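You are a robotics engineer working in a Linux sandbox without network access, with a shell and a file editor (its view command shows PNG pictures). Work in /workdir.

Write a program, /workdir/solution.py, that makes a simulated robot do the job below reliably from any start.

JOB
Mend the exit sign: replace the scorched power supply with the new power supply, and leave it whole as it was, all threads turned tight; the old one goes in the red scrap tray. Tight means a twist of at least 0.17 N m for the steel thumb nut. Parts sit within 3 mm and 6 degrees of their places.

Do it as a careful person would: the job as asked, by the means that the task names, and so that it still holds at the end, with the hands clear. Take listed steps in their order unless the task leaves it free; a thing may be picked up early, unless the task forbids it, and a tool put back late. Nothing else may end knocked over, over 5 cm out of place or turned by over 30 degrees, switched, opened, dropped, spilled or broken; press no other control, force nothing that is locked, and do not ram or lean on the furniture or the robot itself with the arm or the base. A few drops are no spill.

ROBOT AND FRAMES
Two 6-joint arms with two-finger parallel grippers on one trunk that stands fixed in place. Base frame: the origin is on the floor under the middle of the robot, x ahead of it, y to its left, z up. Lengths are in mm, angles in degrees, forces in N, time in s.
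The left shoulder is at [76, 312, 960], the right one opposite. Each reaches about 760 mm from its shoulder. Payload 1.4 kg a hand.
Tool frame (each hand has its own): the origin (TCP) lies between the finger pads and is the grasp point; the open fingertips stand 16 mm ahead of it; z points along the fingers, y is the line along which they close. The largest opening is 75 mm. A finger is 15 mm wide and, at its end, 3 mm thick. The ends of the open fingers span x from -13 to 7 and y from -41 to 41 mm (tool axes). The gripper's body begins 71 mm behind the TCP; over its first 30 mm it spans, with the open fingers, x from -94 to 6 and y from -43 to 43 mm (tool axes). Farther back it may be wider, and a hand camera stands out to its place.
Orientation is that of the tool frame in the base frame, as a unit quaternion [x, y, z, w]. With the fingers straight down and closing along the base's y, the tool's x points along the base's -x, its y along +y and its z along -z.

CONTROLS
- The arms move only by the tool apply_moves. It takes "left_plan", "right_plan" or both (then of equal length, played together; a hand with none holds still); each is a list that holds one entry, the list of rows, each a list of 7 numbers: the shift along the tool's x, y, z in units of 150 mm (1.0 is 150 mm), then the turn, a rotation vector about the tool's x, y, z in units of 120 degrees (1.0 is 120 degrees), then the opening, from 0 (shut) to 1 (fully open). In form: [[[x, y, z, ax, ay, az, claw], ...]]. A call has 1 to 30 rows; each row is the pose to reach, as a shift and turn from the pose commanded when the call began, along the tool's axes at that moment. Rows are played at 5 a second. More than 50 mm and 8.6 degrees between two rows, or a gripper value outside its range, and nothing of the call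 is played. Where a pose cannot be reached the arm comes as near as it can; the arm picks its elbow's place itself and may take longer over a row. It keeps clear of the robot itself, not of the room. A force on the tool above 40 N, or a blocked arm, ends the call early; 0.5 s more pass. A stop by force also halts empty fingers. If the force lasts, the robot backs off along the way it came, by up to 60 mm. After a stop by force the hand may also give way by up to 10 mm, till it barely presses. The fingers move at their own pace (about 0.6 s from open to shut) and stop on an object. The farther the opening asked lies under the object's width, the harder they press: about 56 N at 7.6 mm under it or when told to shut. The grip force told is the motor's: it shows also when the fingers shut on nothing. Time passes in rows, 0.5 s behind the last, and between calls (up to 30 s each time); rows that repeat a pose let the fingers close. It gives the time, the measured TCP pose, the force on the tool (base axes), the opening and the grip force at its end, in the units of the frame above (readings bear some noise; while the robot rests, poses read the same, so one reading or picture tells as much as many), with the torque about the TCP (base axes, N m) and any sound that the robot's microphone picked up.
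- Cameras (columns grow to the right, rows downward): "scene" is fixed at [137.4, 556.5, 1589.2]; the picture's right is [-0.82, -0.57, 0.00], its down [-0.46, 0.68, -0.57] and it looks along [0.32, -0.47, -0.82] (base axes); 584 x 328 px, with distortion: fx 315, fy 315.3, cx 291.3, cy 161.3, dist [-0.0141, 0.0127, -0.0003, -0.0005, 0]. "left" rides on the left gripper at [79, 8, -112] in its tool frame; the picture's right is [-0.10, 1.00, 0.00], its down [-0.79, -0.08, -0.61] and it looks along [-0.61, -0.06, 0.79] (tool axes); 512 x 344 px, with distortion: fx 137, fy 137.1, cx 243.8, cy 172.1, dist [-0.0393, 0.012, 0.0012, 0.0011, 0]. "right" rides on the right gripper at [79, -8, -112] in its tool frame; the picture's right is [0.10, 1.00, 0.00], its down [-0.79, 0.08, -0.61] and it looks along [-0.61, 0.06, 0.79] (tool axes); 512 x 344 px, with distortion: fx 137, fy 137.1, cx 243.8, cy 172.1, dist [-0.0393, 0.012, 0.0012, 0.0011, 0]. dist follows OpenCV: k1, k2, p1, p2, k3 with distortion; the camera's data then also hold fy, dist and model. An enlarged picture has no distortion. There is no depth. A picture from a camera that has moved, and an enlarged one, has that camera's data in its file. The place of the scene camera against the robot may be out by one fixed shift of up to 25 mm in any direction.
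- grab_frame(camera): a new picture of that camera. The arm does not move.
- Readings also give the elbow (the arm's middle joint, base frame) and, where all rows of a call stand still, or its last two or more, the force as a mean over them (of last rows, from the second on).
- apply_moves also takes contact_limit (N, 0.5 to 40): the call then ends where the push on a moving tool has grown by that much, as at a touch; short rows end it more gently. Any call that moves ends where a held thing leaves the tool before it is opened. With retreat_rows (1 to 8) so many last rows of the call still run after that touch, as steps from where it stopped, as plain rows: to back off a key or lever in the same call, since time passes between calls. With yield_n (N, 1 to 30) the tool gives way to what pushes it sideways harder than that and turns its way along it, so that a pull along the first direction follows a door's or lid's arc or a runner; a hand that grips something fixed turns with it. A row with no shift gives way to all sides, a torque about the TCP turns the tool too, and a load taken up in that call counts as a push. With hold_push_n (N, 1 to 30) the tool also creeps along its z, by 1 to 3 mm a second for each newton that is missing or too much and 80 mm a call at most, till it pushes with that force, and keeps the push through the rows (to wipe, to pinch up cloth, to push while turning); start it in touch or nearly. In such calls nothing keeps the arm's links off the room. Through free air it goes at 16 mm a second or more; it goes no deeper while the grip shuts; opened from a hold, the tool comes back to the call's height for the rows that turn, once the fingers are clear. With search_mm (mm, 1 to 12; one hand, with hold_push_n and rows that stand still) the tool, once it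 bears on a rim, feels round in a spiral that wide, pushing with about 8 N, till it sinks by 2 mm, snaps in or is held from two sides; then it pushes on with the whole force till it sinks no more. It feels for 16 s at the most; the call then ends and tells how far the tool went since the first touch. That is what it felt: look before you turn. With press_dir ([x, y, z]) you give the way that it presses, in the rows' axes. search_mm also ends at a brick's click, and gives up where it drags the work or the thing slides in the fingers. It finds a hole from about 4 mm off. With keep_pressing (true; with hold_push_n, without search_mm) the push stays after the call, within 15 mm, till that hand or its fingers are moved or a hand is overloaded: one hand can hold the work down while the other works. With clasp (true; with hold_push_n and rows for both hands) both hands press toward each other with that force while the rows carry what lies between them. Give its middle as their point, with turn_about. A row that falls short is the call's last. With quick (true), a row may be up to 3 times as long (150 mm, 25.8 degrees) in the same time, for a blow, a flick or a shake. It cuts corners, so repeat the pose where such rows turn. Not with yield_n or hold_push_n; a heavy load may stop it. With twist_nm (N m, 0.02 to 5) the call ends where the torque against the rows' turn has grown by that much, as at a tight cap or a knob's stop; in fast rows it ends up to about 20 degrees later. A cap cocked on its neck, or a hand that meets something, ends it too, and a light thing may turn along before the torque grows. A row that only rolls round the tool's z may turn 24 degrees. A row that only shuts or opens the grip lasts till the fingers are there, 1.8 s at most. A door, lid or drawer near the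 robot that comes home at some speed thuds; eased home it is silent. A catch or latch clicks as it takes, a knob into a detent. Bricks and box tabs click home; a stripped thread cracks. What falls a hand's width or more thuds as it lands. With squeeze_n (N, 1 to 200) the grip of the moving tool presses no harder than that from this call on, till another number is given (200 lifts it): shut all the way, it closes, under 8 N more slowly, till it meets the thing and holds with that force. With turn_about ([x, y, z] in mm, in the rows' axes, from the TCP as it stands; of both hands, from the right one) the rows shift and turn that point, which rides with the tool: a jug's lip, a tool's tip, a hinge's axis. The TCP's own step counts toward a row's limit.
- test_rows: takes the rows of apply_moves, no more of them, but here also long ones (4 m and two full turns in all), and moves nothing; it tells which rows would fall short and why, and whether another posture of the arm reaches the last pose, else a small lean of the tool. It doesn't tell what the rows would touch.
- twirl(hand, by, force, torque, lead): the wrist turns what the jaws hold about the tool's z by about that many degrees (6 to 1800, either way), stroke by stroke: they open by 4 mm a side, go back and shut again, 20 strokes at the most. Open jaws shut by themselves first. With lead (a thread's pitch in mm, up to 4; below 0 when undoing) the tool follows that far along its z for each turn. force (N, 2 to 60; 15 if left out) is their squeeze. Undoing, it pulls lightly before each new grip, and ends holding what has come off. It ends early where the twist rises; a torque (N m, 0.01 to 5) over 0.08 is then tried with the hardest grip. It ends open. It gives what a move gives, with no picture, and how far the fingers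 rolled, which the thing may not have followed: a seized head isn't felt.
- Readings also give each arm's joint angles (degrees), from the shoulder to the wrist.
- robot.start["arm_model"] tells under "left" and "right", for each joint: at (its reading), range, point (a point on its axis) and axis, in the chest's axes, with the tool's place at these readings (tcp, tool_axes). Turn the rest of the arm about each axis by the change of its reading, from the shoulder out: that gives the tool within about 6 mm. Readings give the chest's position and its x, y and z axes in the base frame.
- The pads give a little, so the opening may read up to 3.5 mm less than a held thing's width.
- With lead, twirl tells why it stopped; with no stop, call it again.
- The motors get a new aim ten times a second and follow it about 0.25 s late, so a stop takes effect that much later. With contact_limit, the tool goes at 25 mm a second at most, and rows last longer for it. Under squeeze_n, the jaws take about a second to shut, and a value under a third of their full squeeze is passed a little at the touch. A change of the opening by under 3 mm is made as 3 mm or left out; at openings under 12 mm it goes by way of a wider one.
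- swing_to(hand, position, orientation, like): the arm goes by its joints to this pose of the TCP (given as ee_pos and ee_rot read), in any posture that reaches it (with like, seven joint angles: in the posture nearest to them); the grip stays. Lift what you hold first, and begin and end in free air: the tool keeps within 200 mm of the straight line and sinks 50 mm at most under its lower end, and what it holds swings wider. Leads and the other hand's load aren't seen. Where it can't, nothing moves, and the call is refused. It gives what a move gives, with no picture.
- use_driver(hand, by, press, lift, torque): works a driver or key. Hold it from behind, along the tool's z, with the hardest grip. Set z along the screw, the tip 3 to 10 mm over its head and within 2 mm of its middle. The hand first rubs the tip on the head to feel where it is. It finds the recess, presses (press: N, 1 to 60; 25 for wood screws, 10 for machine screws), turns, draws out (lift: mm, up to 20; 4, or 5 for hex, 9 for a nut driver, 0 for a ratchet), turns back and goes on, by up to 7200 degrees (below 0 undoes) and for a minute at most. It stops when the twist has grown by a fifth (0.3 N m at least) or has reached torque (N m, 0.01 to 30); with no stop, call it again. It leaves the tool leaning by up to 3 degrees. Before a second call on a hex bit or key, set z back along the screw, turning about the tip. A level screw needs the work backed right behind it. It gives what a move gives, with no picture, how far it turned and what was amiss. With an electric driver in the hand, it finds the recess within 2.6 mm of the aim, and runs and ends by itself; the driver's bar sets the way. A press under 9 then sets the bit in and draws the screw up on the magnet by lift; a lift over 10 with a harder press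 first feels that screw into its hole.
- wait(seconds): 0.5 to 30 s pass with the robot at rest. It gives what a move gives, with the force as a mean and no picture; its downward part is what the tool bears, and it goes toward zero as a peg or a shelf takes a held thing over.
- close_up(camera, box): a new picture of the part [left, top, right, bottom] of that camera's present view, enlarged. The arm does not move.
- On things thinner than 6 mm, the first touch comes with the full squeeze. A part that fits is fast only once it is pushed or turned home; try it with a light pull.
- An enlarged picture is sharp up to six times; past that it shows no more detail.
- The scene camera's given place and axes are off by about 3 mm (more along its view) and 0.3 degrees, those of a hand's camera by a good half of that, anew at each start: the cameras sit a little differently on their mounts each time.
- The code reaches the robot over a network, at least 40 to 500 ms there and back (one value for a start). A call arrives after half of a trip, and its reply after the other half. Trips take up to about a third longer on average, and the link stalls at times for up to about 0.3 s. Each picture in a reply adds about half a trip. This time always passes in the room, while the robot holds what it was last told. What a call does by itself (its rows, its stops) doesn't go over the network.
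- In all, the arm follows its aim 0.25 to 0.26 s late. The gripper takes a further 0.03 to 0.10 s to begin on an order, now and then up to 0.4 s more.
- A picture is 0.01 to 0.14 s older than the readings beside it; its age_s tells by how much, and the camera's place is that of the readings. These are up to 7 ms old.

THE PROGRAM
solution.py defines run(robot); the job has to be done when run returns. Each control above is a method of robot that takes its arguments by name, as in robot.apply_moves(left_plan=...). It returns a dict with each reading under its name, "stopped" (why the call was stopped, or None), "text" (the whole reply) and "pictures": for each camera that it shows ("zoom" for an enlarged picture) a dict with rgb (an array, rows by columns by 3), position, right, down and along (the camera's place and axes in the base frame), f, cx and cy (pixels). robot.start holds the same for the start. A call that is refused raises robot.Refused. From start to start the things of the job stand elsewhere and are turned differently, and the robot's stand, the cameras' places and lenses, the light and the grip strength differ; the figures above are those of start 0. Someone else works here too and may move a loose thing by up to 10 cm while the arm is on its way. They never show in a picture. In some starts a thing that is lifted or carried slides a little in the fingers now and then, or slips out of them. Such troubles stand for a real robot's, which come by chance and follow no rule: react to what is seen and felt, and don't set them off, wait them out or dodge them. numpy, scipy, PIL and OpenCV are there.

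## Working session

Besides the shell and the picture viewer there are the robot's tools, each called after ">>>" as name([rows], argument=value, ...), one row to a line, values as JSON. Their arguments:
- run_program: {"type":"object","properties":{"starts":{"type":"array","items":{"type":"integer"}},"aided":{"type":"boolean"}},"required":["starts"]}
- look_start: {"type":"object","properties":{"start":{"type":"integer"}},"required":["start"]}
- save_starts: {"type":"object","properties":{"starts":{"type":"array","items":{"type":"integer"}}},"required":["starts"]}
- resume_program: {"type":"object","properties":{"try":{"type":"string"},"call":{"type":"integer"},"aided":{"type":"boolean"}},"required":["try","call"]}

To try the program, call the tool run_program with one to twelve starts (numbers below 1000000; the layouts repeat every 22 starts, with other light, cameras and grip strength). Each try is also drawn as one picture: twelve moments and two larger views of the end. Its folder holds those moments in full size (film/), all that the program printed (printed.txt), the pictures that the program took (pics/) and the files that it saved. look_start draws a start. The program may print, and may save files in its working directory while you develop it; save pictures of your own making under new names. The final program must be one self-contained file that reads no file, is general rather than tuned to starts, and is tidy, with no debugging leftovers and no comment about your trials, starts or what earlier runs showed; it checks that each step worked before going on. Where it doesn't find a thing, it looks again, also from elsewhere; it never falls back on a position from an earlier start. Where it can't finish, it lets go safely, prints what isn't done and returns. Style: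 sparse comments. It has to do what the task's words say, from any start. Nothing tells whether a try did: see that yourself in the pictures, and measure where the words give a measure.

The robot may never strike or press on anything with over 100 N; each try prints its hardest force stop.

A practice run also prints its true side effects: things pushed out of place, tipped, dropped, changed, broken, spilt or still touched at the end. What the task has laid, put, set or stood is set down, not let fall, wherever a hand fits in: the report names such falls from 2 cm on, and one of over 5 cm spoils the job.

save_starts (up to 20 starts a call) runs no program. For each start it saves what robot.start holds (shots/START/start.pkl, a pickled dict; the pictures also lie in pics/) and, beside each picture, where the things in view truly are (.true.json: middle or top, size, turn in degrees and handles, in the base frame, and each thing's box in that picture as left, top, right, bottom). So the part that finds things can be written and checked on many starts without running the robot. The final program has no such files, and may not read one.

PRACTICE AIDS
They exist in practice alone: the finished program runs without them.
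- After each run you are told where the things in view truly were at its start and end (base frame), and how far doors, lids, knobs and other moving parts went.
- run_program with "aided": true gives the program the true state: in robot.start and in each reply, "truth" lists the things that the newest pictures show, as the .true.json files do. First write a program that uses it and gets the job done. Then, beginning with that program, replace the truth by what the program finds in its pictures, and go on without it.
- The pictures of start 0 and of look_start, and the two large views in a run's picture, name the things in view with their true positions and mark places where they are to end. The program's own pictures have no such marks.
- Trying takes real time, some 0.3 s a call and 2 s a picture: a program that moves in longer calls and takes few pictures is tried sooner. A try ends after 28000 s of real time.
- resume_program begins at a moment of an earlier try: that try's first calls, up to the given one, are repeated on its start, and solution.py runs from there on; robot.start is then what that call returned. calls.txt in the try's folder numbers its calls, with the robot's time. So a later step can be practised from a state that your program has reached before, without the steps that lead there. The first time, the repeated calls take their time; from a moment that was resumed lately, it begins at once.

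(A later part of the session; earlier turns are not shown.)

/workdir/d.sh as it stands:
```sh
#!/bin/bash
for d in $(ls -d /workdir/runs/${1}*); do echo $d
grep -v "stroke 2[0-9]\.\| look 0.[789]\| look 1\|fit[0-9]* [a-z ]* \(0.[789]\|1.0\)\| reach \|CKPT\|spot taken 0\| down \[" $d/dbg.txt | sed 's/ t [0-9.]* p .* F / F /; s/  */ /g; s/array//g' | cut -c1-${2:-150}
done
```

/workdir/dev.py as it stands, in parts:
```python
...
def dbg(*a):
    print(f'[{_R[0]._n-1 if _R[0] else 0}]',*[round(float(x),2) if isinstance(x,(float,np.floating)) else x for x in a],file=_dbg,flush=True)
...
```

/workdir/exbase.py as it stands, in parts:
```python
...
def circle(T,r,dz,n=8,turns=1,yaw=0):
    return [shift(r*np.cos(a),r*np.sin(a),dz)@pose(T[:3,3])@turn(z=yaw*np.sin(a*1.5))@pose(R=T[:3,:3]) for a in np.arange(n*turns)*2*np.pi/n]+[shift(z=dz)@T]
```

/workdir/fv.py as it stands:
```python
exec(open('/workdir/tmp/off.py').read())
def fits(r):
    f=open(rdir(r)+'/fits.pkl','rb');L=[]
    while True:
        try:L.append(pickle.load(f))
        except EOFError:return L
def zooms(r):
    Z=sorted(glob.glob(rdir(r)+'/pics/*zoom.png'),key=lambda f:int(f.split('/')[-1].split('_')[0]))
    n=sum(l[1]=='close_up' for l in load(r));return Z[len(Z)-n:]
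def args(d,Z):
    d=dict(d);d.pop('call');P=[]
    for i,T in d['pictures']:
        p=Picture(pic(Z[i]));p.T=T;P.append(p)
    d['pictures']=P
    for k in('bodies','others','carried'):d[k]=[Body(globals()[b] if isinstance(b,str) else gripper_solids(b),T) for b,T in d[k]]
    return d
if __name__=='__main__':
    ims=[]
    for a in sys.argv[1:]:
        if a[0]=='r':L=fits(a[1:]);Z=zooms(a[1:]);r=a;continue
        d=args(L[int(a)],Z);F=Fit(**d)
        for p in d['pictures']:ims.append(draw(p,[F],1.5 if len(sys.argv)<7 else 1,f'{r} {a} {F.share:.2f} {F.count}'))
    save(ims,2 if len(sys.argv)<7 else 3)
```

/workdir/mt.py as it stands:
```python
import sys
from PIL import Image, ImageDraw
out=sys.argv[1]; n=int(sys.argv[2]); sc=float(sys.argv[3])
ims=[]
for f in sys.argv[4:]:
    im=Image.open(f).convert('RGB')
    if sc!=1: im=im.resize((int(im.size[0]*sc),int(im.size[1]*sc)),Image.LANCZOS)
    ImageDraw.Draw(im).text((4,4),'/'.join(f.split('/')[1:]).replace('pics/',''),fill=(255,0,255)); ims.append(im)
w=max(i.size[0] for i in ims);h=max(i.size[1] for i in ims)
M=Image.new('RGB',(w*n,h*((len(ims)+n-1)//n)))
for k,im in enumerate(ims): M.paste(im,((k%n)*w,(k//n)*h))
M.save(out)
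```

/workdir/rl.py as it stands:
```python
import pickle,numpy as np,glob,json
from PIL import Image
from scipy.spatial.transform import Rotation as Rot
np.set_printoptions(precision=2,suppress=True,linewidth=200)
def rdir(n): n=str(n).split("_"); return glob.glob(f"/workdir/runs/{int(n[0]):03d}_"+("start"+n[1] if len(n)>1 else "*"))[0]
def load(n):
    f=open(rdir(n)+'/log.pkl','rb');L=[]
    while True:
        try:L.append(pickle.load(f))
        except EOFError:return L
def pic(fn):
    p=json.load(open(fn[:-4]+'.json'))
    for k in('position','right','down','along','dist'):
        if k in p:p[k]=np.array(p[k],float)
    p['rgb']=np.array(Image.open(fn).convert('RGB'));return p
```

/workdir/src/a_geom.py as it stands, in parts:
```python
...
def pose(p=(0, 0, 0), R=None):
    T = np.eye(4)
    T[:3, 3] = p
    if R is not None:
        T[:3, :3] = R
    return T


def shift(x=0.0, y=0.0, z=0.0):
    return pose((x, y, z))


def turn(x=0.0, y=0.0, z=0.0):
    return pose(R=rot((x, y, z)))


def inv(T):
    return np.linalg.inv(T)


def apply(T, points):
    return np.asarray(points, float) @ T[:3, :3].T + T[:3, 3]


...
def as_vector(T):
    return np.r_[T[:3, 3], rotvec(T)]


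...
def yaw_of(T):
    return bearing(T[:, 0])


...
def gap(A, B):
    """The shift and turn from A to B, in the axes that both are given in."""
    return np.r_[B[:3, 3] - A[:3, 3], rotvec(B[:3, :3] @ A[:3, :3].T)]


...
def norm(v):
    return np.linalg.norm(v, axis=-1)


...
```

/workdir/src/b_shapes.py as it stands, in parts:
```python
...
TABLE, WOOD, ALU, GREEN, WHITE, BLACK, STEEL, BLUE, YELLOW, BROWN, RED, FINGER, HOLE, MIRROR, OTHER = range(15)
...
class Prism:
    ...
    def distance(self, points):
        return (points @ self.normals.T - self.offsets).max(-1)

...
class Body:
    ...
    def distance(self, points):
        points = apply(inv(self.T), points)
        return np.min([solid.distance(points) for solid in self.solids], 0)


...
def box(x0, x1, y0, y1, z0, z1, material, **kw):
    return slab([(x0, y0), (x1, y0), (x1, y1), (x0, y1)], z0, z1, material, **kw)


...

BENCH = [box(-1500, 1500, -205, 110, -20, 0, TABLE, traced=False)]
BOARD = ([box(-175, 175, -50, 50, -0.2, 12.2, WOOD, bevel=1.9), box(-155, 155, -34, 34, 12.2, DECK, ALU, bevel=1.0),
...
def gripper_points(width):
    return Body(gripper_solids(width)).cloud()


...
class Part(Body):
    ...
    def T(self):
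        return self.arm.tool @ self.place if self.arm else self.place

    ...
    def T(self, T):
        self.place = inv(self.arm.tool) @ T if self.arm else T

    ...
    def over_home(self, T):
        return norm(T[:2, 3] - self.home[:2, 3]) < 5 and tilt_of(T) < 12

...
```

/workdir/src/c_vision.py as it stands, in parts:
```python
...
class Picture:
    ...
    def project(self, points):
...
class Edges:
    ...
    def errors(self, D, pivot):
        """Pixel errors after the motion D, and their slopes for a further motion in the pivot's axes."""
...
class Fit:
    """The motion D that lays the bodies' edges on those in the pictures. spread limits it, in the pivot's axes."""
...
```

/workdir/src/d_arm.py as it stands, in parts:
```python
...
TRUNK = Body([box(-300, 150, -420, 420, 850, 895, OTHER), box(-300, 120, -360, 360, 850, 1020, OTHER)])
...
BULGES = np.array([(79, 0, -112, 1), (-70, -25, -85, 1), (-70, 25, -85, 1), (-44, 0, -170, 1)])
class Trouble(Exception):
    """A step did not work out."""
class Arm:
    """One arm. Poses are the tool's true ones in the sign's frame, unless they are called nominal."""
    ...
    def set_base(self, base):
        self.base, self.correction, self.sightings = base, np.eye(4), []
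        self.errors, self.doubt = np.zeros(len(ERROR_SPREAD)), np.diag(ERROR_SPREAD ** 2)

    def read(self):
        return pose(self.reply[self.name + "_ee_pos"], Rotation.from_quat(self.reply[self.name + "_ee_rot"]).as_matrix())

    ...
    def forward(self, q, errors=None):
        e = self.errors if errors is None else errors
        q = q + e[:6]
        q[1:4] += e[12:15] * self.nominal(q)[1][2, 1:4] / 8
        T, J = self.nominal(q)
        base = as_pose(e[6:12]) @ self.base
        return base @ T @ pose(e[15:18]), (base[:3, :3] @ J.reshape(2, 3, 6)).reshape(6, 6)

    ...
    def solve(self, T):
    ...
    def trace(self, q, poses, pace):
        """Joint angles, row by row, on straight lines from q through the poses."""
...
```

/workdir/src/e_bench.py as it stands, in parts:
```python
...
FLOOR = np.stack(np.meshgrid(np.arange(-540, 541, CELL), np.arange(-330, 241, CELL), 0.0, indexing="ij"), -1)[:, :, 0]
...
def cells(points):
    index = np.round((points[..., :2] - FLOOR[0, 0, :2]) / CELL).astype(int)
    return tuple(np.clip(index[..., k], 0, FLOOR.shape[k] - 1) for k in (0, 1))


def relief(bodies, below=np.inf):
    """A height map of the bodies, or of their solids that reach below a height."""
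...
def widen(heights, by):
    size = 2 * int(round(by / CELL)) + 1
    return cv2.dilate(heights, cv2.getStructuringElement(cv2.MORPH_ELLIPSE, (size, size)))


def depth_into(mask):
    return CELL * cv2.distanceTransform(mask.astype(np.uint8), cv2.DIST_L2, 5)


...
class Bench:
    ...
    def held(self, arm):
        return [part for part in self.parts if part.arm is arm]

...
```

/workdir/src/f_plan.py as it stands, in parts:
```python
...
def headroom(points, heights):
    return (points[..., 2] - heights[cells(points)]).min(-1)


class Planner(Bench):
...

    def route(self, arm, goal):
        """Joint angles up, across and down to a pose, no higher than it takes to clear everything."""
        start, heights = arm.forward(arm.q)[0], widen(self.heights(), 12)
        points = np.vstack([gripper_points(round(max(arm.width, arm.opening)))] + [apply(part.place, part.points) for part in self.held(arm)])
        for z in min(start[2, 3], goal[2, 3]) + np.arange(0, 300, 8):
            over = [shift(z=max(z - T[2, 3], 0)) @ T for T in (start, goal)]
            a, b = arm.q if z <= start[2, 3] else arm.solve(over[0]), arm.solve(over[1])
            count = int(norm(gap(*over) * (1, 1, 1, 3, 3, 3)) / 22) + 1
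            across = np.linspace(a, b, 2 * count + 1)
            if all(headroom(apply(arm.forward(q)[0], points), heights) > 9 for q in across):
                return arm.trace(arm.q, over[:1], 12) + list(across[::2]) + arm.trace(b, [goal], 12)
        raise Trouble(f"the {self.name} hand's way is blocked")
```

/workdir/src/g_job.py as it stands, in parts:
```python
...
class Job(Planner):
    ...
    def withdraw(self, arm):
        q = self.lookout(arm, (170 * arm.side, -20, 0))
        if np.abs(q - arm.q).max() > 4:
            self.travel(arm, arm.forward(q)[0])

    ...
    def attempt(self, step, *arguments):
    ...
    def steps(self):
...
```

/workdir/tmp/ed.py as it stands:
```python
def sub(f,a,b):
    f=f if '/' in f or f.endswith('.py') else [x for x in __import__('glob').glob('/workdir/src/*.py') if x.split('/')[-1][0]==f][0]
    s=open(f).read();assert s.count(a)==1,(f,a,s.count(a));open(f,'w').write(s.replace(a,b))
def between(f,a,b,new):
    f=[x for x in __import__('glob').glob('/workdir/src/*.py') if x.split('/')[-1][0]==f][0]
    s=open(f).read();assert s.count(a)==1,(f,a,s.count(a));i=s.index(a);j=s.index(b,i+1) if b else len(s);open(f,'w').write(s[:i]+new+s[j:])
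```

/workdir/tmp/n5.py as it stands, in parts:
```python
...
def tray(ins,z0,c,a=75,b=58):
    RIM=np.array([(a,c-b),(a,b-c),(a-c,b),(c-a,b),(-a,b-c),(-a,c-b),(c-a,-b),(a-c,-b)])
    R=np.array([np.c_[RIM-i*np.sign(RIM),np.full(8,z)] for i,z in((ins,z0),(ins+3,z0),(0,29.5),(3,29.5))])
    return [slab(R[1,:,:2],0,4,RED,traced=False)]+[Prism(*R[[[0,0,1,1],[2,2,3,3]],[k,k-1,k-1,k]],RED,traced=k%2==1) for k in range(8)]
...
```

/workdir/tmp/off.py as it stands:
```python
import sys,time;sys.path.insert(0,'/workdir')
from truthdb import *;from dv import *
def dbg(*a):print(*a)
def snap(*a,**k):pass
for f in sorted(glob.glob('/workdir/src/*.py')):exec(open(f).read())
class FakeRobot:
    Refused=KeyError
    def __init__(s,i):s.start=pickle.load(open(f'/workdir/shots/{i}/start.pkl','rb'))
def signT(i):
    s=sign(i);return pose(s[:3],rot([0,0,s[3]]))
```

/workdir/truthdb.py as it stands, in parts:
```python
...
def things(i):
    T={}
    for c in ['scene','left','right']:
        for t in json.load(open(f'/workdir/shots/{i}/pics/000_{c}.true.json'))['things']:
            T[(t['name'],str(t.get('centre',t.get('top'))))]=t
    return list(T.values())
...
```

View /workdir/tmp/m1.png

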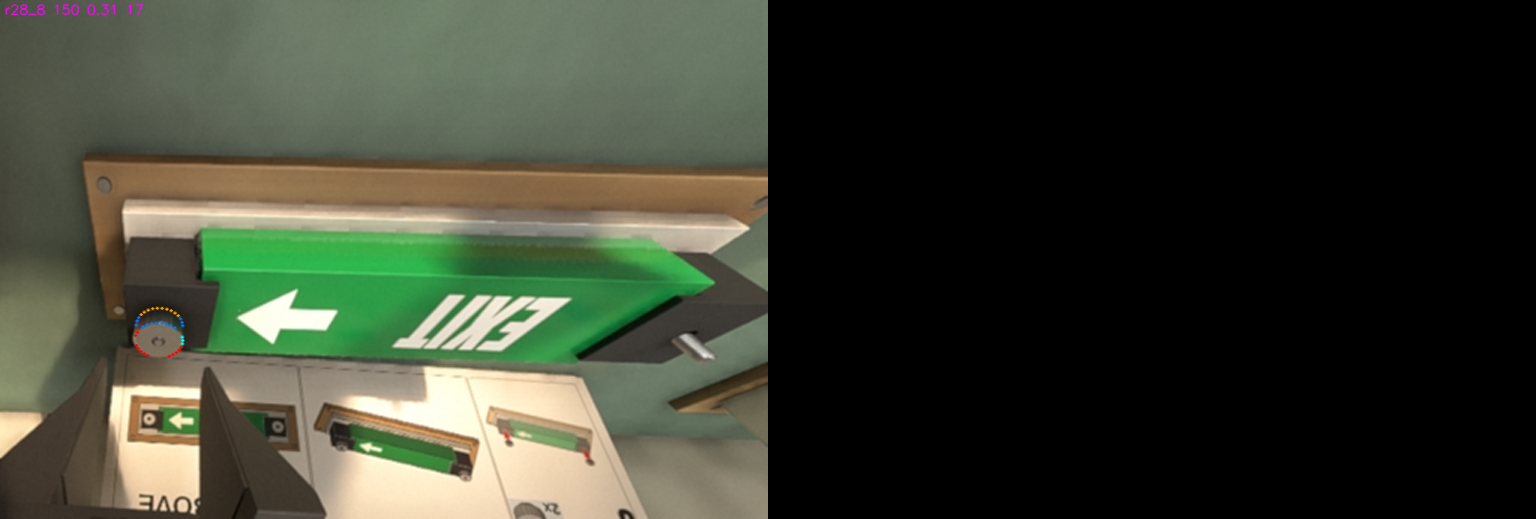

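```bash
cd /workdir && cat dv.py && cat > tmp/t1.py <<'E'
import sys;sys.path.insert(0,'/workdir')
exec(open('/workdir/fv.py').read().split("if __name__")[0])
ims=[]
for r,ks in (('28_8',[150]),):
    L=fits(r);Z=zooms(r)
    for k in ks:
        d=args(L[k],Z);F=Fit(**d);p=d['pictures'][0]
        c=p.project(apply(d['bodies'][0].T,(0,0,10))).astype(int)
        im=p.rgb[c[1]-35:c[1]+35,c[0]-35:c[0]+35].astype(np.uint8)
        im=cv2.resize(im,None,fx=9,fy=9,interpolation=cv2.INTER_CUBIC);ims.append(im.copy())
        e=F.debug[0][0]
        uv=p.project(apply(F.debug[1],e.points))
        for u,f,s,g,i,o in zip(uv,e.found,e.sure,F.debug[2],e.inner,e.outer):
            cv2.circle(im,tuple(((u-c+35.5)*9).astype(int)),3,(0,255,0) if g else (255,0,0) if s else (255,160,0),-1)
        print([(int(i),int(o),bool(s),bool(g)) for f,s,g,i,o in zip(e.found,e.sure,F.debug[2],e.inner,e.outer)], as_vector(F.D))
        ims.append(im)
cv2.imwrite('tmp/m1.png',np.hstack(ims)[...,::-1])
E
python3 tmp/t1.py
```

```text
from rl import *
import cv2
def logfit(a):pass
def draw(P,fits,sc=2,text=''):
    im=cv2.resize(P.rgb.astype(np.uint8),None,fx=sc,fy=sc,interpolation=cv2.INTER_CUBIC)
    for F in fits:
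        if not hasattr(F,'debug'):continue
        edges,D,good,err=F.debug;k=0
        for e in edges:
            if e.picture is P:
                for a,g,s in zip(P.project(e.points@D[:3,:3].T+D[:3,3]),good[k:],e.sure):
                    cv2.circle(im,tuple(int(round(x*16)) for x in (a+.5)*sc-.5),int(8+5*sc),((0,255,255) if s else (0,120,255)) if g else ((255,0,0) if s else (255,160,0)),-1,cv2.LINE_AA,4)
            k+=len(e.points)
    cv2.putText(im,text,(4,14),0,0.45,(255,0,255),1,cv2.LINE_AA)
    return im
def save(ims,n=2,fn='tmp/m1.png'):
    h=max(i.shape[0] for i in ims);w=max(i.shape[1] for i in ims)
    M=np.zeros((h*((len(ims)+n-1)//n),w*n,3),np.uint8)
    for k,i in enumerate(ims):M[(k//n)*h:(k//n)*h+i.shape[0],(k%n)*w:(k%n)*w+i.shape[1]]=i
    Image.fromarray(M).save(fn)
def plot(x,y,title='',size=260,line=False):
    im=np.full((size,size if not line else 2*size,3),255,np.uint8);h,w=im.shape[:2]
    f=lambda v,V,n:(10+(v-V.min())/(np.ptp(V)+1e-9)*(n-20))
    x,y=np.asarray(x),np.asarray(y);X=f(x,x,w).astype(int);Y=h-f(y,y,h).astype(int)
    cv2.line(im,(int(f(0,x,w)),0),(int(f(0,x,w)),h),(200,200,200));cv2.line(im,(0,h-int(f(0,y,h))),(w,h-int(f(0,y,h))),(200,200,200))
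    for p in zip(X,Y):cv2.circle(im,tuple(map(int,p)),1,(0,0,200),-1)
    if line:cv2.polylines(im,[np.c_[X,Y].astype(np.int32)],False,(120,120,255))
    cv2.putText(im,f'{title} x{x.min():.2f}..{x.max():.2f} y{y.min():.2f}..{y.max():.2f}',(2,10),0,.36,(200,0,0));cv2.rectangle(im,(0,0),(w,h),(0,0,0));return im
[(26, 11, False, True), (26, 11, False, True), (26, 11, False, True), (26, 11, False, False), (26, 11, False, False), (26, 11, False, False), (26, 11, False, False), (26, 11, False, False), (26, 11, False, False), (26, 11, False, False), (26, 11, False, False), (26, 11, False, False), (26, 11, False, False), (26, 11, False, True), (26, 11, False, True), (12, 11, True, True), (12, 11, True, True), (12, 26, False, True), (12, 26, False, True), (12, 26, False, True), (12, 26, False, True), (12, 26, False, True), (12, 26, False, True), (12, 26, False, True), (12, 26, False, True), (12, 11, True, False), (12, 11, True, False), (12, 1, True, False), (12, 1, True, False), (12, 1, True, False), (12, 1, True, False), (12, 1, True, False), (12, 1, True, False), (12, 1, True, False), (12, 1, True, False), (12, 1, True, False), (12, 1, True, False), (12, 11, True, True), (26, 11, False, True)] [-0.01  0.01  0.84  0.   -0.01  0.  ]
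```

View /workdir/tmp/m1.png

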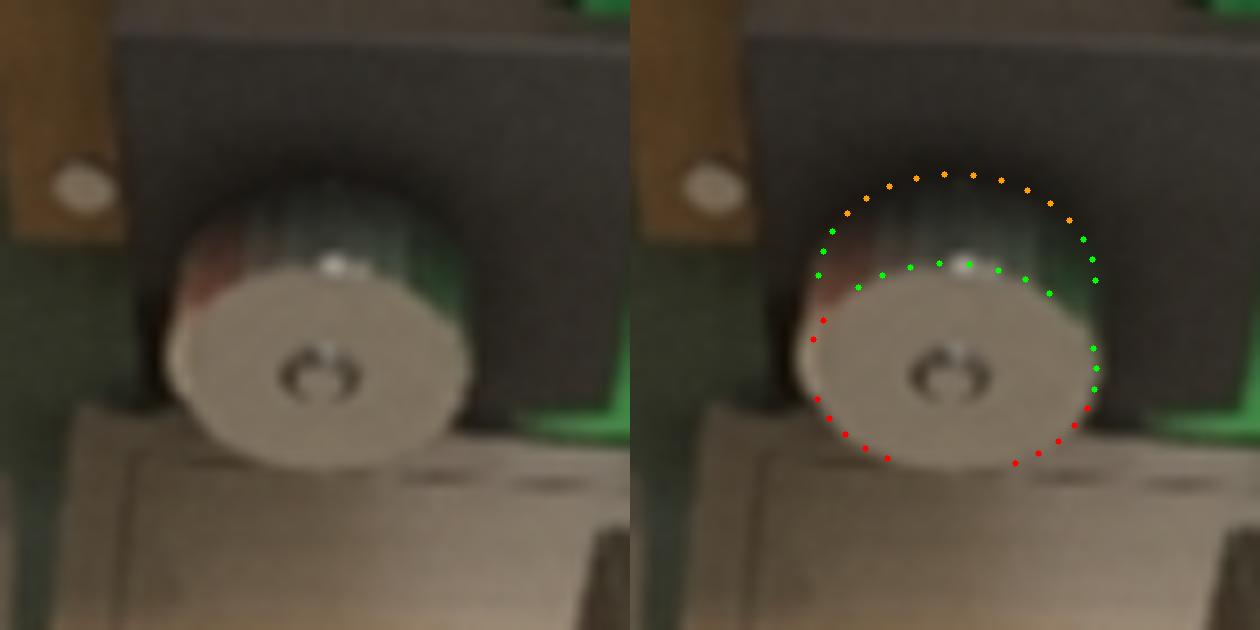

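```bash
cd /workdir && grep -h "seated\|screwed\|final" runs/02[6-8]*/dbg.txt | sed 's/  */ /g' | cut -c1-150; ./d.sh 028_start17 220 | head -40; ls runs/028_start17 | head -40
```

```text
[228] seated [-0.76 0.26 0.65 0.05 -0. 0.04] [([0.0, 0.0, 33.0], 0, 0)]
[243] seated [-0.5 0.64 -0.18 -0.37 0.07 0.03] [([0.0, 0.0, 44.0], 0, 0)]
[258] seated [ 0.27 -0.36 -0.88 -0.55 -0.42 0.23] [([-128.1, 0.0, 46.0], 1, 0)]
[274] seated [ 0.13 0.08 0.29 -0.41 -0.23 0.04] [([128.2, -1.0, 46.0], 180, 0)]
[292] seated [-0.01 0.49 5.75 -0.03 -0.01 -0. ] [([134.2, -0.7, 80.0], -22, 0)]
[188] seated [ 1.78 0.3 1.39 0.2 -0.25 -0.46] [([-0.3, -0.3, 33.0], 0, 0)]
[203] seated [-0.1 0.96 0.56 -0.19 -0.12 0.07] [([-0.3, -0.3, 44.0], 0, 0)]
[217] seated [-0.49 -0.32 0.29 -0.26 -0.27 -0.1 ] [([-128.4, -0.8, 47.0], 0, 0)]
[232] seated [-0.36 -0.76 -0.74 -0.41 0.34 -0.33] [([128.7, -0.9, 47.0], 180, 0)]
[250] seated [-0.01 0.27 5.95 -0.01 -0.03 -0. ] [([133.8, -0.0, 81.0], 21, 0)]
/workdir/runs/028_start17
[18] label 5.39 5.46
[18] plan new supply 15.81 4 [('right', ([-3., -0., 26.]), 20, ([ 0., -114.]), 60, -30), ('right', ([ 3., -0., 26.]), 20, ([0., 0.]), 0, 90)]
[18] plan hood 5.92 2 [('right', ([13., -0., 33.]), 20, ([324., 114.]), 0, 90)]
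[18] plan scorched supply 0.22 2 [('right', ([ 3., -0., 26.]), 20, ([295., -52.]), 5, 95)]
[18] DONE find the sign, the new supply and the tray cpu 11.94 time 10.7
[18] stroke -138.71 right 25 [-14 126]
[20] fit33 left thumb nut 0.57 25 [-0. 0. 0. 0. 0. -0.]
[22] fit35 left thumb nut 0.67 29 [ 0.01 0.01 -0.07 -0.01 0.01 -0. ]
[58] plan left thumb nut 2.15 2 [('right', ([ 4., 3., 20.]), 25, ([-84., -90.]), -150, -24)]
[64] DONE take off the left thumb nut cpu 26.63 time 243.3
[64] stroke -167.53 right 20 [-28 119]
[106] plan right thumb nut 1.87 2 [('right', ([-4., -2., 18.]), 20, ([216., 18.]), 150, 89)]
[111] DONE take off the right thumb nut cpu 40.02 time 466.8
[111] plan right end clamp 2.17 2 [('right', ([-3., -0., 39.]), 20, ([ 132., -102.]), 180, 90)]
[124] DONE take off the right end clamp cpu 46.07 time 493.4
[124] plan left end clamp 7.08 2 [('right', ([ 3., -0., 39.]), 20, ([ -84., -174.]), -105, -15)]
[135] DONE take off the left end clamp cpu 51.27 time 522.0
[135] plan hood 5.92 2 [('right', ([13., -0., 33.]), 20, ([324., 114.]), 0, 90)]
[141] TROUBLE a pose is out of the right arm's reach
[145] plan hood 8.98 8 [('right', ([15., -0., 30.]), 20, ([312., 150.]), 0, 90)]
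[145] TROUBLE a pose is out of the right arm's reach
[149] plan hood 8.17 7 [('right', ([15., -0., 30.]), 20, ([324., 150.]), 0, 90)]
[149] TROUBLE a pose is out of the right arm's reach
[153] plan hood 8.17 7 [('right', ([15., -0., 30.]), 20, ([324., 150.]), 0, 90)]
[153] TROUBLE a pose is out of the right arm's reach
[157] plan hood 8.17 7 [('right', ([15., -0., 30.]), 20, ([324., 150.]), 0, 90)]
[157] TROUBLE a pose is out of the right arm's reach
[161] plan hood 8.17 7 [('right', ([15., -0., 30.]), 20, ([324., 150.]), 0, 90)]
[161] TROUBLE a pose is out of the right arm's reach
[161] FAILED take off the hood a pose is out of the right arm's reach
calls.txt
chart_145_survey.png
chart_149_survey.png
chart_153_survey.png
chart_157_survey.png
chart_161_survey.png
chart_18_survey.png
ck_111_s3_.pkl
ck_124_s4_.pkl
ck_135_s5_.pkl
ck_18_s1_.pkl
ck_64_s2_.pkl
dbg.txt
film
film.png
fits.pkl
log.pkl
pics
printed.txt
solution.py
```

```bash
cd /workdir && python3 mt.py tmp/m2.png 2 2 $(ls runs/028_start17/chart_* | head -2) $(ls runs/028_start8/chart_* | head -2); cat rl.py truthdb.py; ls tmp | head -80
```

```text
import pickle,numpy as np,glob,json
from PIL import Image
from scipy.spatial.transform import Rotation as Rot
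np.set_printoptions(precision=2,suppress=True,linewidth=200)
def rdir(n): n=str(n).split("_"); return glob.glob(f"/workdir/runs/{int(n[0]):03d}_"+("start"+n[1] if len(n)>1 else "*"))[0]
def load(n):
    f=open(rdir(n)+'/log.pkl','rb');L=[]
    while True:
        try:L.append(pickle.load(f))
        except EOFError:return L
def pic(fn):
    p=json.load(open(fn[:-4]+'.json'))
    for k in('position','right','down','along','dist'):
        if k in p:p[k]=np.array(p[k],float)
    p['rgb']=np.array(Image.open(fn).convert('RGB'));return p
import json,pickle,numpy as np
def things(i):
    T={}
    for c in ['scene','left','right']:
        for t in json.load(open(f'/workdir/shots/{i}/pics/000_{c}.true.json'))['things']:
            T[(t['name'],str(t.get('centre',t.get('top'))))]=t
    return list(T.values())
def sign(i):
    T=things(i);h=[t for t in T if 'hood' in t['name']][0]
    P=np.array([t['centre'] for t in T if 'clamp' in t['name']]);d=P[1]-P[0];d*=-np.sign(d[1])
    c=(P.sum(0)+h['centre'])/3
    return [float(round(x,2)) for x in(c[0],c[1],h['foot_top_z'][0]-26,np.degrees(np.arctan2(d[1],d[0])))]
if __name__=='__main__':
    D={}
    for i in range(24):
        s=pickle.load(open(f'/workdir/shots/{i}/start.pkl','rb'))
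        D[tuple(float(x) for x in s['pictures']['scene']['position'])]=sign(i)
    print('SIGNS=',D)
    print('''def known_sign(robot):
    p=robot.start['pictures']['scene']['position'];k=min(SIGNS,key=lambda k:np.linalg.norm(p-k));v=SIGNS[k];print('match',np.linalg.norm(p-k))
    return pose(v[:3],rot([0,0,v[3]]))''')
c.pkl
e.py
ed.py
int.py
int2.py
j2.py
j3.py
jl.py
lay.py
m1.png
m2.png
n1.py
n2.py
n3.py
n4.py
n5.py
off.py
ortho.py
stiff.py
t1.py
t2.py
t3.py
t4.py
t5.py
t6.py
t7.py
```

View /workdir/tmp/m2.png

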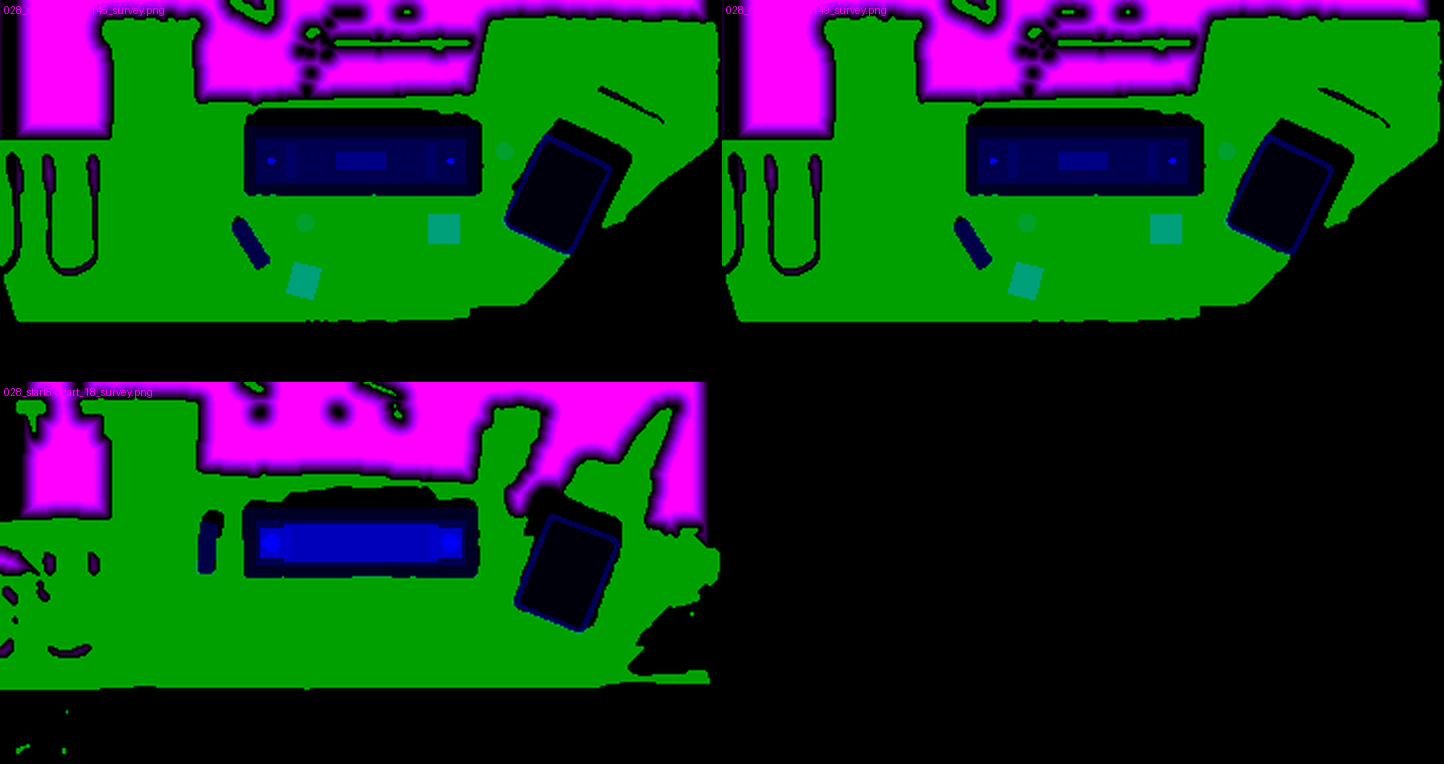

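```bash
cd /workdir && cp -r src old/src_0104b && cat > tmp/e.py <<'E'
exec(open('/workdir/tmp/ed.py').read())
sub('b','BENCH = [box(-1500, 1500, -205, 110, -20, 0, TABLE, traced=False)]',
 'BENCH = [box(-1500, 1500, -205, 200, -20, 0, TABLE, traced=False), box(-230, 230, 66, 200, 0, 0.05, OTHER, traced=False)]')
between('f','    def route(self, arm, goal):',None,'''    def route(self, arm, goal):
        """Joint angles up, across and down to a pose: as low as clears everything, and round by the front if need be."""
        start, heights = arm.forward(arm.q)[0], widen(self.heights(), 12)
        points = np.vstack([gripper_points(round(max(arm.width, arm.opening)))] + [apply(part.place, part.points) for part in self.held(arm)])
        _, front, low = np.minimum(start, goal)[:3, 3]
        ways = [(rise + cost, front + aside, low + rise) for rise in range(0, 300, 8)
                for aside, cost in ((np.inf, 0), (0, 60), (-50, 80), (-100, 100))]
        for _, y, z in sorted(ways):
            over = [shift(z=max(z - T[2, 3], 0)) @ T for T in (start, goal)]
            stops = np.array([over[0], *[shift(y=y - T[1, 3]) @ T for T in over if T[1, 3] > y], over[1]])
            if headroom(np.vstack([apply(T, points) for T in stops]), heights) <= 9:
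                continue
            try:
                angles = [arm.q if z <= start[2, 3] else arm.solve(stops[0]), *map(arm.solve, stops[1:])]
            except Trouble:
                continue
            across = angles[:1]
            for A, B, q in zip(stops, stops[1:], angles[1:]):
                across += list(np.linspace(across[-1], q, 2 * int(norm(gap(A, B) * (1, 1, 1, 3, 3, 3)) / 22) + 3)[1:])
            if all(headroom(apply(arm.forward(q)[0], points), heights) > 9 for q in across):
                dbg("route", y, z)  #DEV
                return arm.trace(arm.q, over[:1], 12) + across[::2] + arm.trace(across[-1], [goal], 12)
        raise Trouble(f"the {arm.name} hand's way is blocked")
''')
E
python3 tmp/e.py; python3 - <<'E'
import sys;sys.path.insert(0,'/workdir')
from truthdb import *
for t in things(17):print({k:v for k,v in t.items() if k not in('box','handles')})
import collections
print(collections.Counter(t['name'] for i in range(22) for t in things(i)))
E
```

```text
{'name': 'green sign hood', 'centre': [474.0, -270.0, 787.0], 'size': [230.0, 56.0, 36.0], 'yaw': -133.0, 'tilt': 0, 'foot_top_z': [769.0, 805.0]}
{'name': 'black end clamp', 'centre': [562.0, -177.0, 789.0], 'size': [46.0, 42.0, 41.0], 'yaw': -133.0, 'tilt': 0, 'foot_top_z': [769.0, 810.0]}
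{'name': 'black end clamp', 'centre': [386.0, -363.0, 789.0], 'size': [46.0, 42.0, 41.0], 'yaw': 47.0, 'tilt': 0, 'foot_top_z': [769.0, 810.0]}
{'name': 'new power supply', 'centre': [495.0, -63.0, 755.0], 'size': [74.0, 24.0, 24.0], 'yaw': -11.0, 'tilt': 0, 'foot_top_z': [743.0, 767.0]}
{'name': 'steel thumb nut', 'centre': [566.0, -172.0, 817.0], 'size': [25.0, 25.0, 15.0], 'yaw': -133.0, 'tilt': 0, 'foot_top_z': [810.0, 825.0]}
{'name': 'steel thumb nut', 'centre': [382.0, -367.0, 817.0], 'size': [25.0, 25.0, 15.0], 'yaw': -133.0, 'tilt': 0, 'foot_top_z': [810.0, 825.0]}
{'name': 'scrap tray', 'top': [234.0, -449.0, 747.0], 'size': [109.0, 144.0], 'yaw': -159.0}
{'name': 'red scrap tray', 'centre': [234.0, -449.0, 758.0], 'size': [115.0, 150.0, 30.0], 'yaw': -159.0, 'tilt': 0, 'foot_top_z': [743.0, 773.0]}
{'name': 'exit sign leaflet', 'centre': [606.0, -336.0, 892.0], 'size': [420.0, 105.0, 298.0], 'yaw': -131.0, 'tilt': 0, 'foot_top_z': [743.0, 1041.0]}
Counter({'black end clamp': 44, 'steel thumb nut': 43, 'blue barrel plug': 38, 'red barrel plug': 38, 'green sign hood': 22, 'new power supply': 22, 'scrap tray': 22, 'red scrap tray': 22, 'blue plug lead': 20, 'red plug lead': 19, 'exit sign leaflet': 15})
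```

```bash
cd /workdir && sed -i 's/box(-230, 230, 66, 200/box(-260, 260, 66, 200/' src/b_shapes.py && cat > kin.py <<'E'
"""offline kinematic dry run: python3 kin.py seed move layouts..."""
exec(open('/workdir/tmp/off.py').read())
import os
VERB=os.environ.get('V');LOG=[]
def dbg(*a):
    LOG.append(a)
    if VERB and a[0] in VERB.split(','):print(' ',*a)
def show(*a):pass
def tru(*a):return ''
def dump_chart(*a):pass
class R(FakeRobot):
    def wait(s,**k):return None
def play(s,commands,opening=None,**o):
    if opening is not None:s.opening=opening
    w=s.opening
    if w==0:w=min(J.parts,key=lambda p:norm(apply(p.T,(0,0,p.grip_height))-apply(s.tool,(0,0,10)))+1000*(p is not J.cur)).width-1
    s.reply[s.name+'_width']=w
def follow(s,path,**o):
    play(s,[],**o);s.q=s.q_command=path[-1];J.rows+=len(path)+5
    J.worst=min(J.worst,min((TRUNK.distance((inv(s.stand)@s.forward(q)[0]@BULGES.T).T[:,:3]).min() for q in path[::2])))
def swing(s,q):s.q=s.q_command=q;s.in_step=True
Arm.play,Arm.follow,Arm.swing=play,follow,swing
Arm.press=lambda *a:None
_take=Arm.take
Arm.take=lambda s,r:_take(s,dict(r)) if r else None
class K(Job):
    def calibrate(s,a):pass
    def find_sign(s,a):
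        a.set_base(inv(s.S));a.errors[:6]=s.rng.normal(size=6)*(1,1,1.5,2,1.5,1.5);return True
    def look(s,*a):pass
    def inspect(s,p):pass
    def feel_in(s,*a):pass
    def finish(s):
        for a in s.arms:s.withdraw(a)
    def spot(s,arm,p,w):
        s.cur=p
        if p.over_home(p.T):p.T=shift(z=max(-p.lift,0))@p.T
        if s.move and p.T[2,3]<1 and w>8 and s.rng.random()<0.3:
            h=widen(s.heights([p]),8)
            for _ in range(200):
                d=s.rng.uniform(-100,100,2);T=shift(*d)@p.T@turn(z=s.rng.uniform(-30,30));P=apply(T,p.points)
                if 40<norm(d)<100 and h[cells(P)].max()==0 and s.bare[cells(P)].all():
                    p.T=T;s.move=0;dbg('TROUBLE',f'moved {p.name} {T[:2,3].round()} {round(yaw_of(T))}');raise Trouble('')
    def strokes(s,nut,way):
        nut.T=shift(z=5 if way>0 else 1)@nut.home
        for a in s.arms:a.reply[a.name+'_wrist_torque']=[0,0,0]
        for arm in super().strokes(nut,way):
            arm.reply[arm.name+'_wrist_torque']=[0,0,float(nut.lift<=0)]
            yield arm
    def survey(s):
        for a in s.arms:
            if not s.held(a):s.withdraw(a)
        if s.bare.any():return
        leaf=shift(s.rng.uniform(-40,40),130)
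        for t in things(s.i):
            if 'centre' not in t or 'yaw' not in t:continue
            T=inv(s.S)@pose(t['centre'])@turn(z=t['yaw']);T[2,3]=0
            if t['name']=='new power supply':s.new.T,s.new.found=T,True
            if t['name']=='red scrap tray':s.tray.T,s.tray.found=T@turn(z=90),True
            if 'leaflet' in t['name']:leaf=T
        s.clutter=np.clip(5*(depth_into(relief([Body([box(-215,215,-55,200,0,1,0)],leaf),Body([box(-540,-380,40,240,0,1,0)])])>0)-3),0,300)
        s.bare=(FLOOR[...,1]>-212)&(widen(s.heights(),3)==0)&(FLOOR[...,0]>-385)&(FLOOR[...,1]<200)&(apply(s.S,FLOOR)[...,0]>130)
seed,move=int(sys.argv[1]),int(sys.argv[2])
for i in list(map(int,sys.argv[3:])) or range(22):
    t=time.time();LOG.clear();J=K(R(i));J.i,J.S,J.rng,J.move,J.rows,J.worst=i,signT(i),np.random.default_rng(seed*100+i),move,0,999;res='ok'
    try:
        for name,*f in J.steps():J.attempt(*f)
    except Trouble as e:res='FAILED '+name
    print(i,res,'cpu',round(time.time()-t),'rows',J.rows,'trunk',round(J.worst),'cost',round(max(a[2] for a in LOG if a[0]=='plan')) if any(a[0]=='plan' for a in LOG) else '','legs',sum(len(a[4]) for a in LOG if a[0]=='plan'),'zmax',round(max([a[2] for a in LOG if a[0]=='route']+[0])),list(dict.fromkeys(str(a[1]) for a in LOG if a[0]=='TROUBLE' and str(a[1]))),flush=True)
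E
(python3 kin.py 0 0 0 1 2 3 4 5 6 7 8 9 10 > tmp/k1.txt 2>&1 &  python3 kin.py 0 0 11 12 13 14 15 16 17 18 19 20 21 > tmp/k2.txt 2>&1; wait); cat tmp/k1.txt tmp/k2.txt | cut -c1-200
```

```text
Still running in the background as job /tmp/bash_jobs.1000/f5cbd16749bd (pid 5203).
```

```bash
cd /workdir && cat tmp/k1.txt tmp/k2.txt | cut -c1-200; top -bn1 | head -12; env | grep -i thread
```

```text
0 ok cpu 84 rows 2085 trunk 86 cost 17 legs 19 zmax 289 ['the scorched supply is not between the fingers']
1 ok cpu 88 rows 2014 trunk 96 cost 16 legs 17 zmax 276 ['the scorched supply is not between the fingers']
2 ok cpu 96 rows 1901 trunk 87 cost 6 legs 15 zmax 298 ['the scorched supply is not between the fingers']
3 ok cpu 86 rows 1918 trunk 91 cost 10 legs 15 zmax 284 ['the scorched supply is not between the fingers']
4 ok cpu 87 rows 1949 trunk 99 cost 5 legs 15 zmax 291 ['the scorched supply is not between the fingers']
5 ok cpu 81 rows 2100 trunk 93 cost 23 legs 17 zmax 288 ['the scorched supply is not between the fingers']
11 ok cpu 89 rows 1917 trunk 108 cost 3 legs 15 zmax 291 ['the scorched supply is not between the fingers']
12 ok cpu 91 rows 1892 trunk 98 cost 4 legs 15 zmax 296 ['the scorched supply is not between the fingers']
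13 ok cpu 75 rows 1846 trunk 41 cost 7 legs 15 zmax 283 ['the scorched supply is not between the fingers']
14 ok cpu 86 rows 2014 trunk 88 cost 12 legs 17 zmax 285 ['the scorched supply is not between the fingers']
15 ok cpu 92 rows 1905 trunk 89 cost 9 legs 15 zmax 292 ['the scorched supply is not between the fingers']
16 ok cpu 84 rows 1887 trunk 95 cost 8 legs 15 zmax 292 ['the scorched supply is not between the fingers']
17 ok cpu 59 rows 1953 trunk 39 cost 16 legs 17 zmax 287 ['the scorched supply is not between the fingers']
top - 01:22:17 up  3:43,  0 users,  load average: 2.07, 1.79, 1.03
Tasks: 85 total, 3 running, 82 sleep, 0 d-sleep, 0 stopped, 0 zombie
%Cpu(s):100.0 us,  0.0 sy,  0.0 ni,  0.0 id,  0.0 wa,  0.0 hi,  0.0 si,  0.0 st 
MiB Mem :   3984.7 total,   3413.3 free,    606.8 used,    176.9 buff/cache     
MiB Swap:      0.0 total,      0.0 free,      0.0 used.   3378.0 avail Mem 

  PID USER      PR  NI    VIRT    RES    SHR S  %CPU  %MEM     TIME+ COMMAND
 5208 agent     20   0  582316 191556  49396 R  97.9   4.7   9:39.59 python3.13
 5209 agent     20   0  604852 214304  49592 R  97.9   5.3   9:40.38 python3.13
    1 root      10 -10   66004  13832  10140 S   0.0   0.3   0:43.37 process_a+
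    2 root      20   0       0      0      0 S   0.0   0.0   0:00.00 kthreadd
    3 root      20   0       0      0      0 S   0.0   0.0   0:00.00 pool_work+
```

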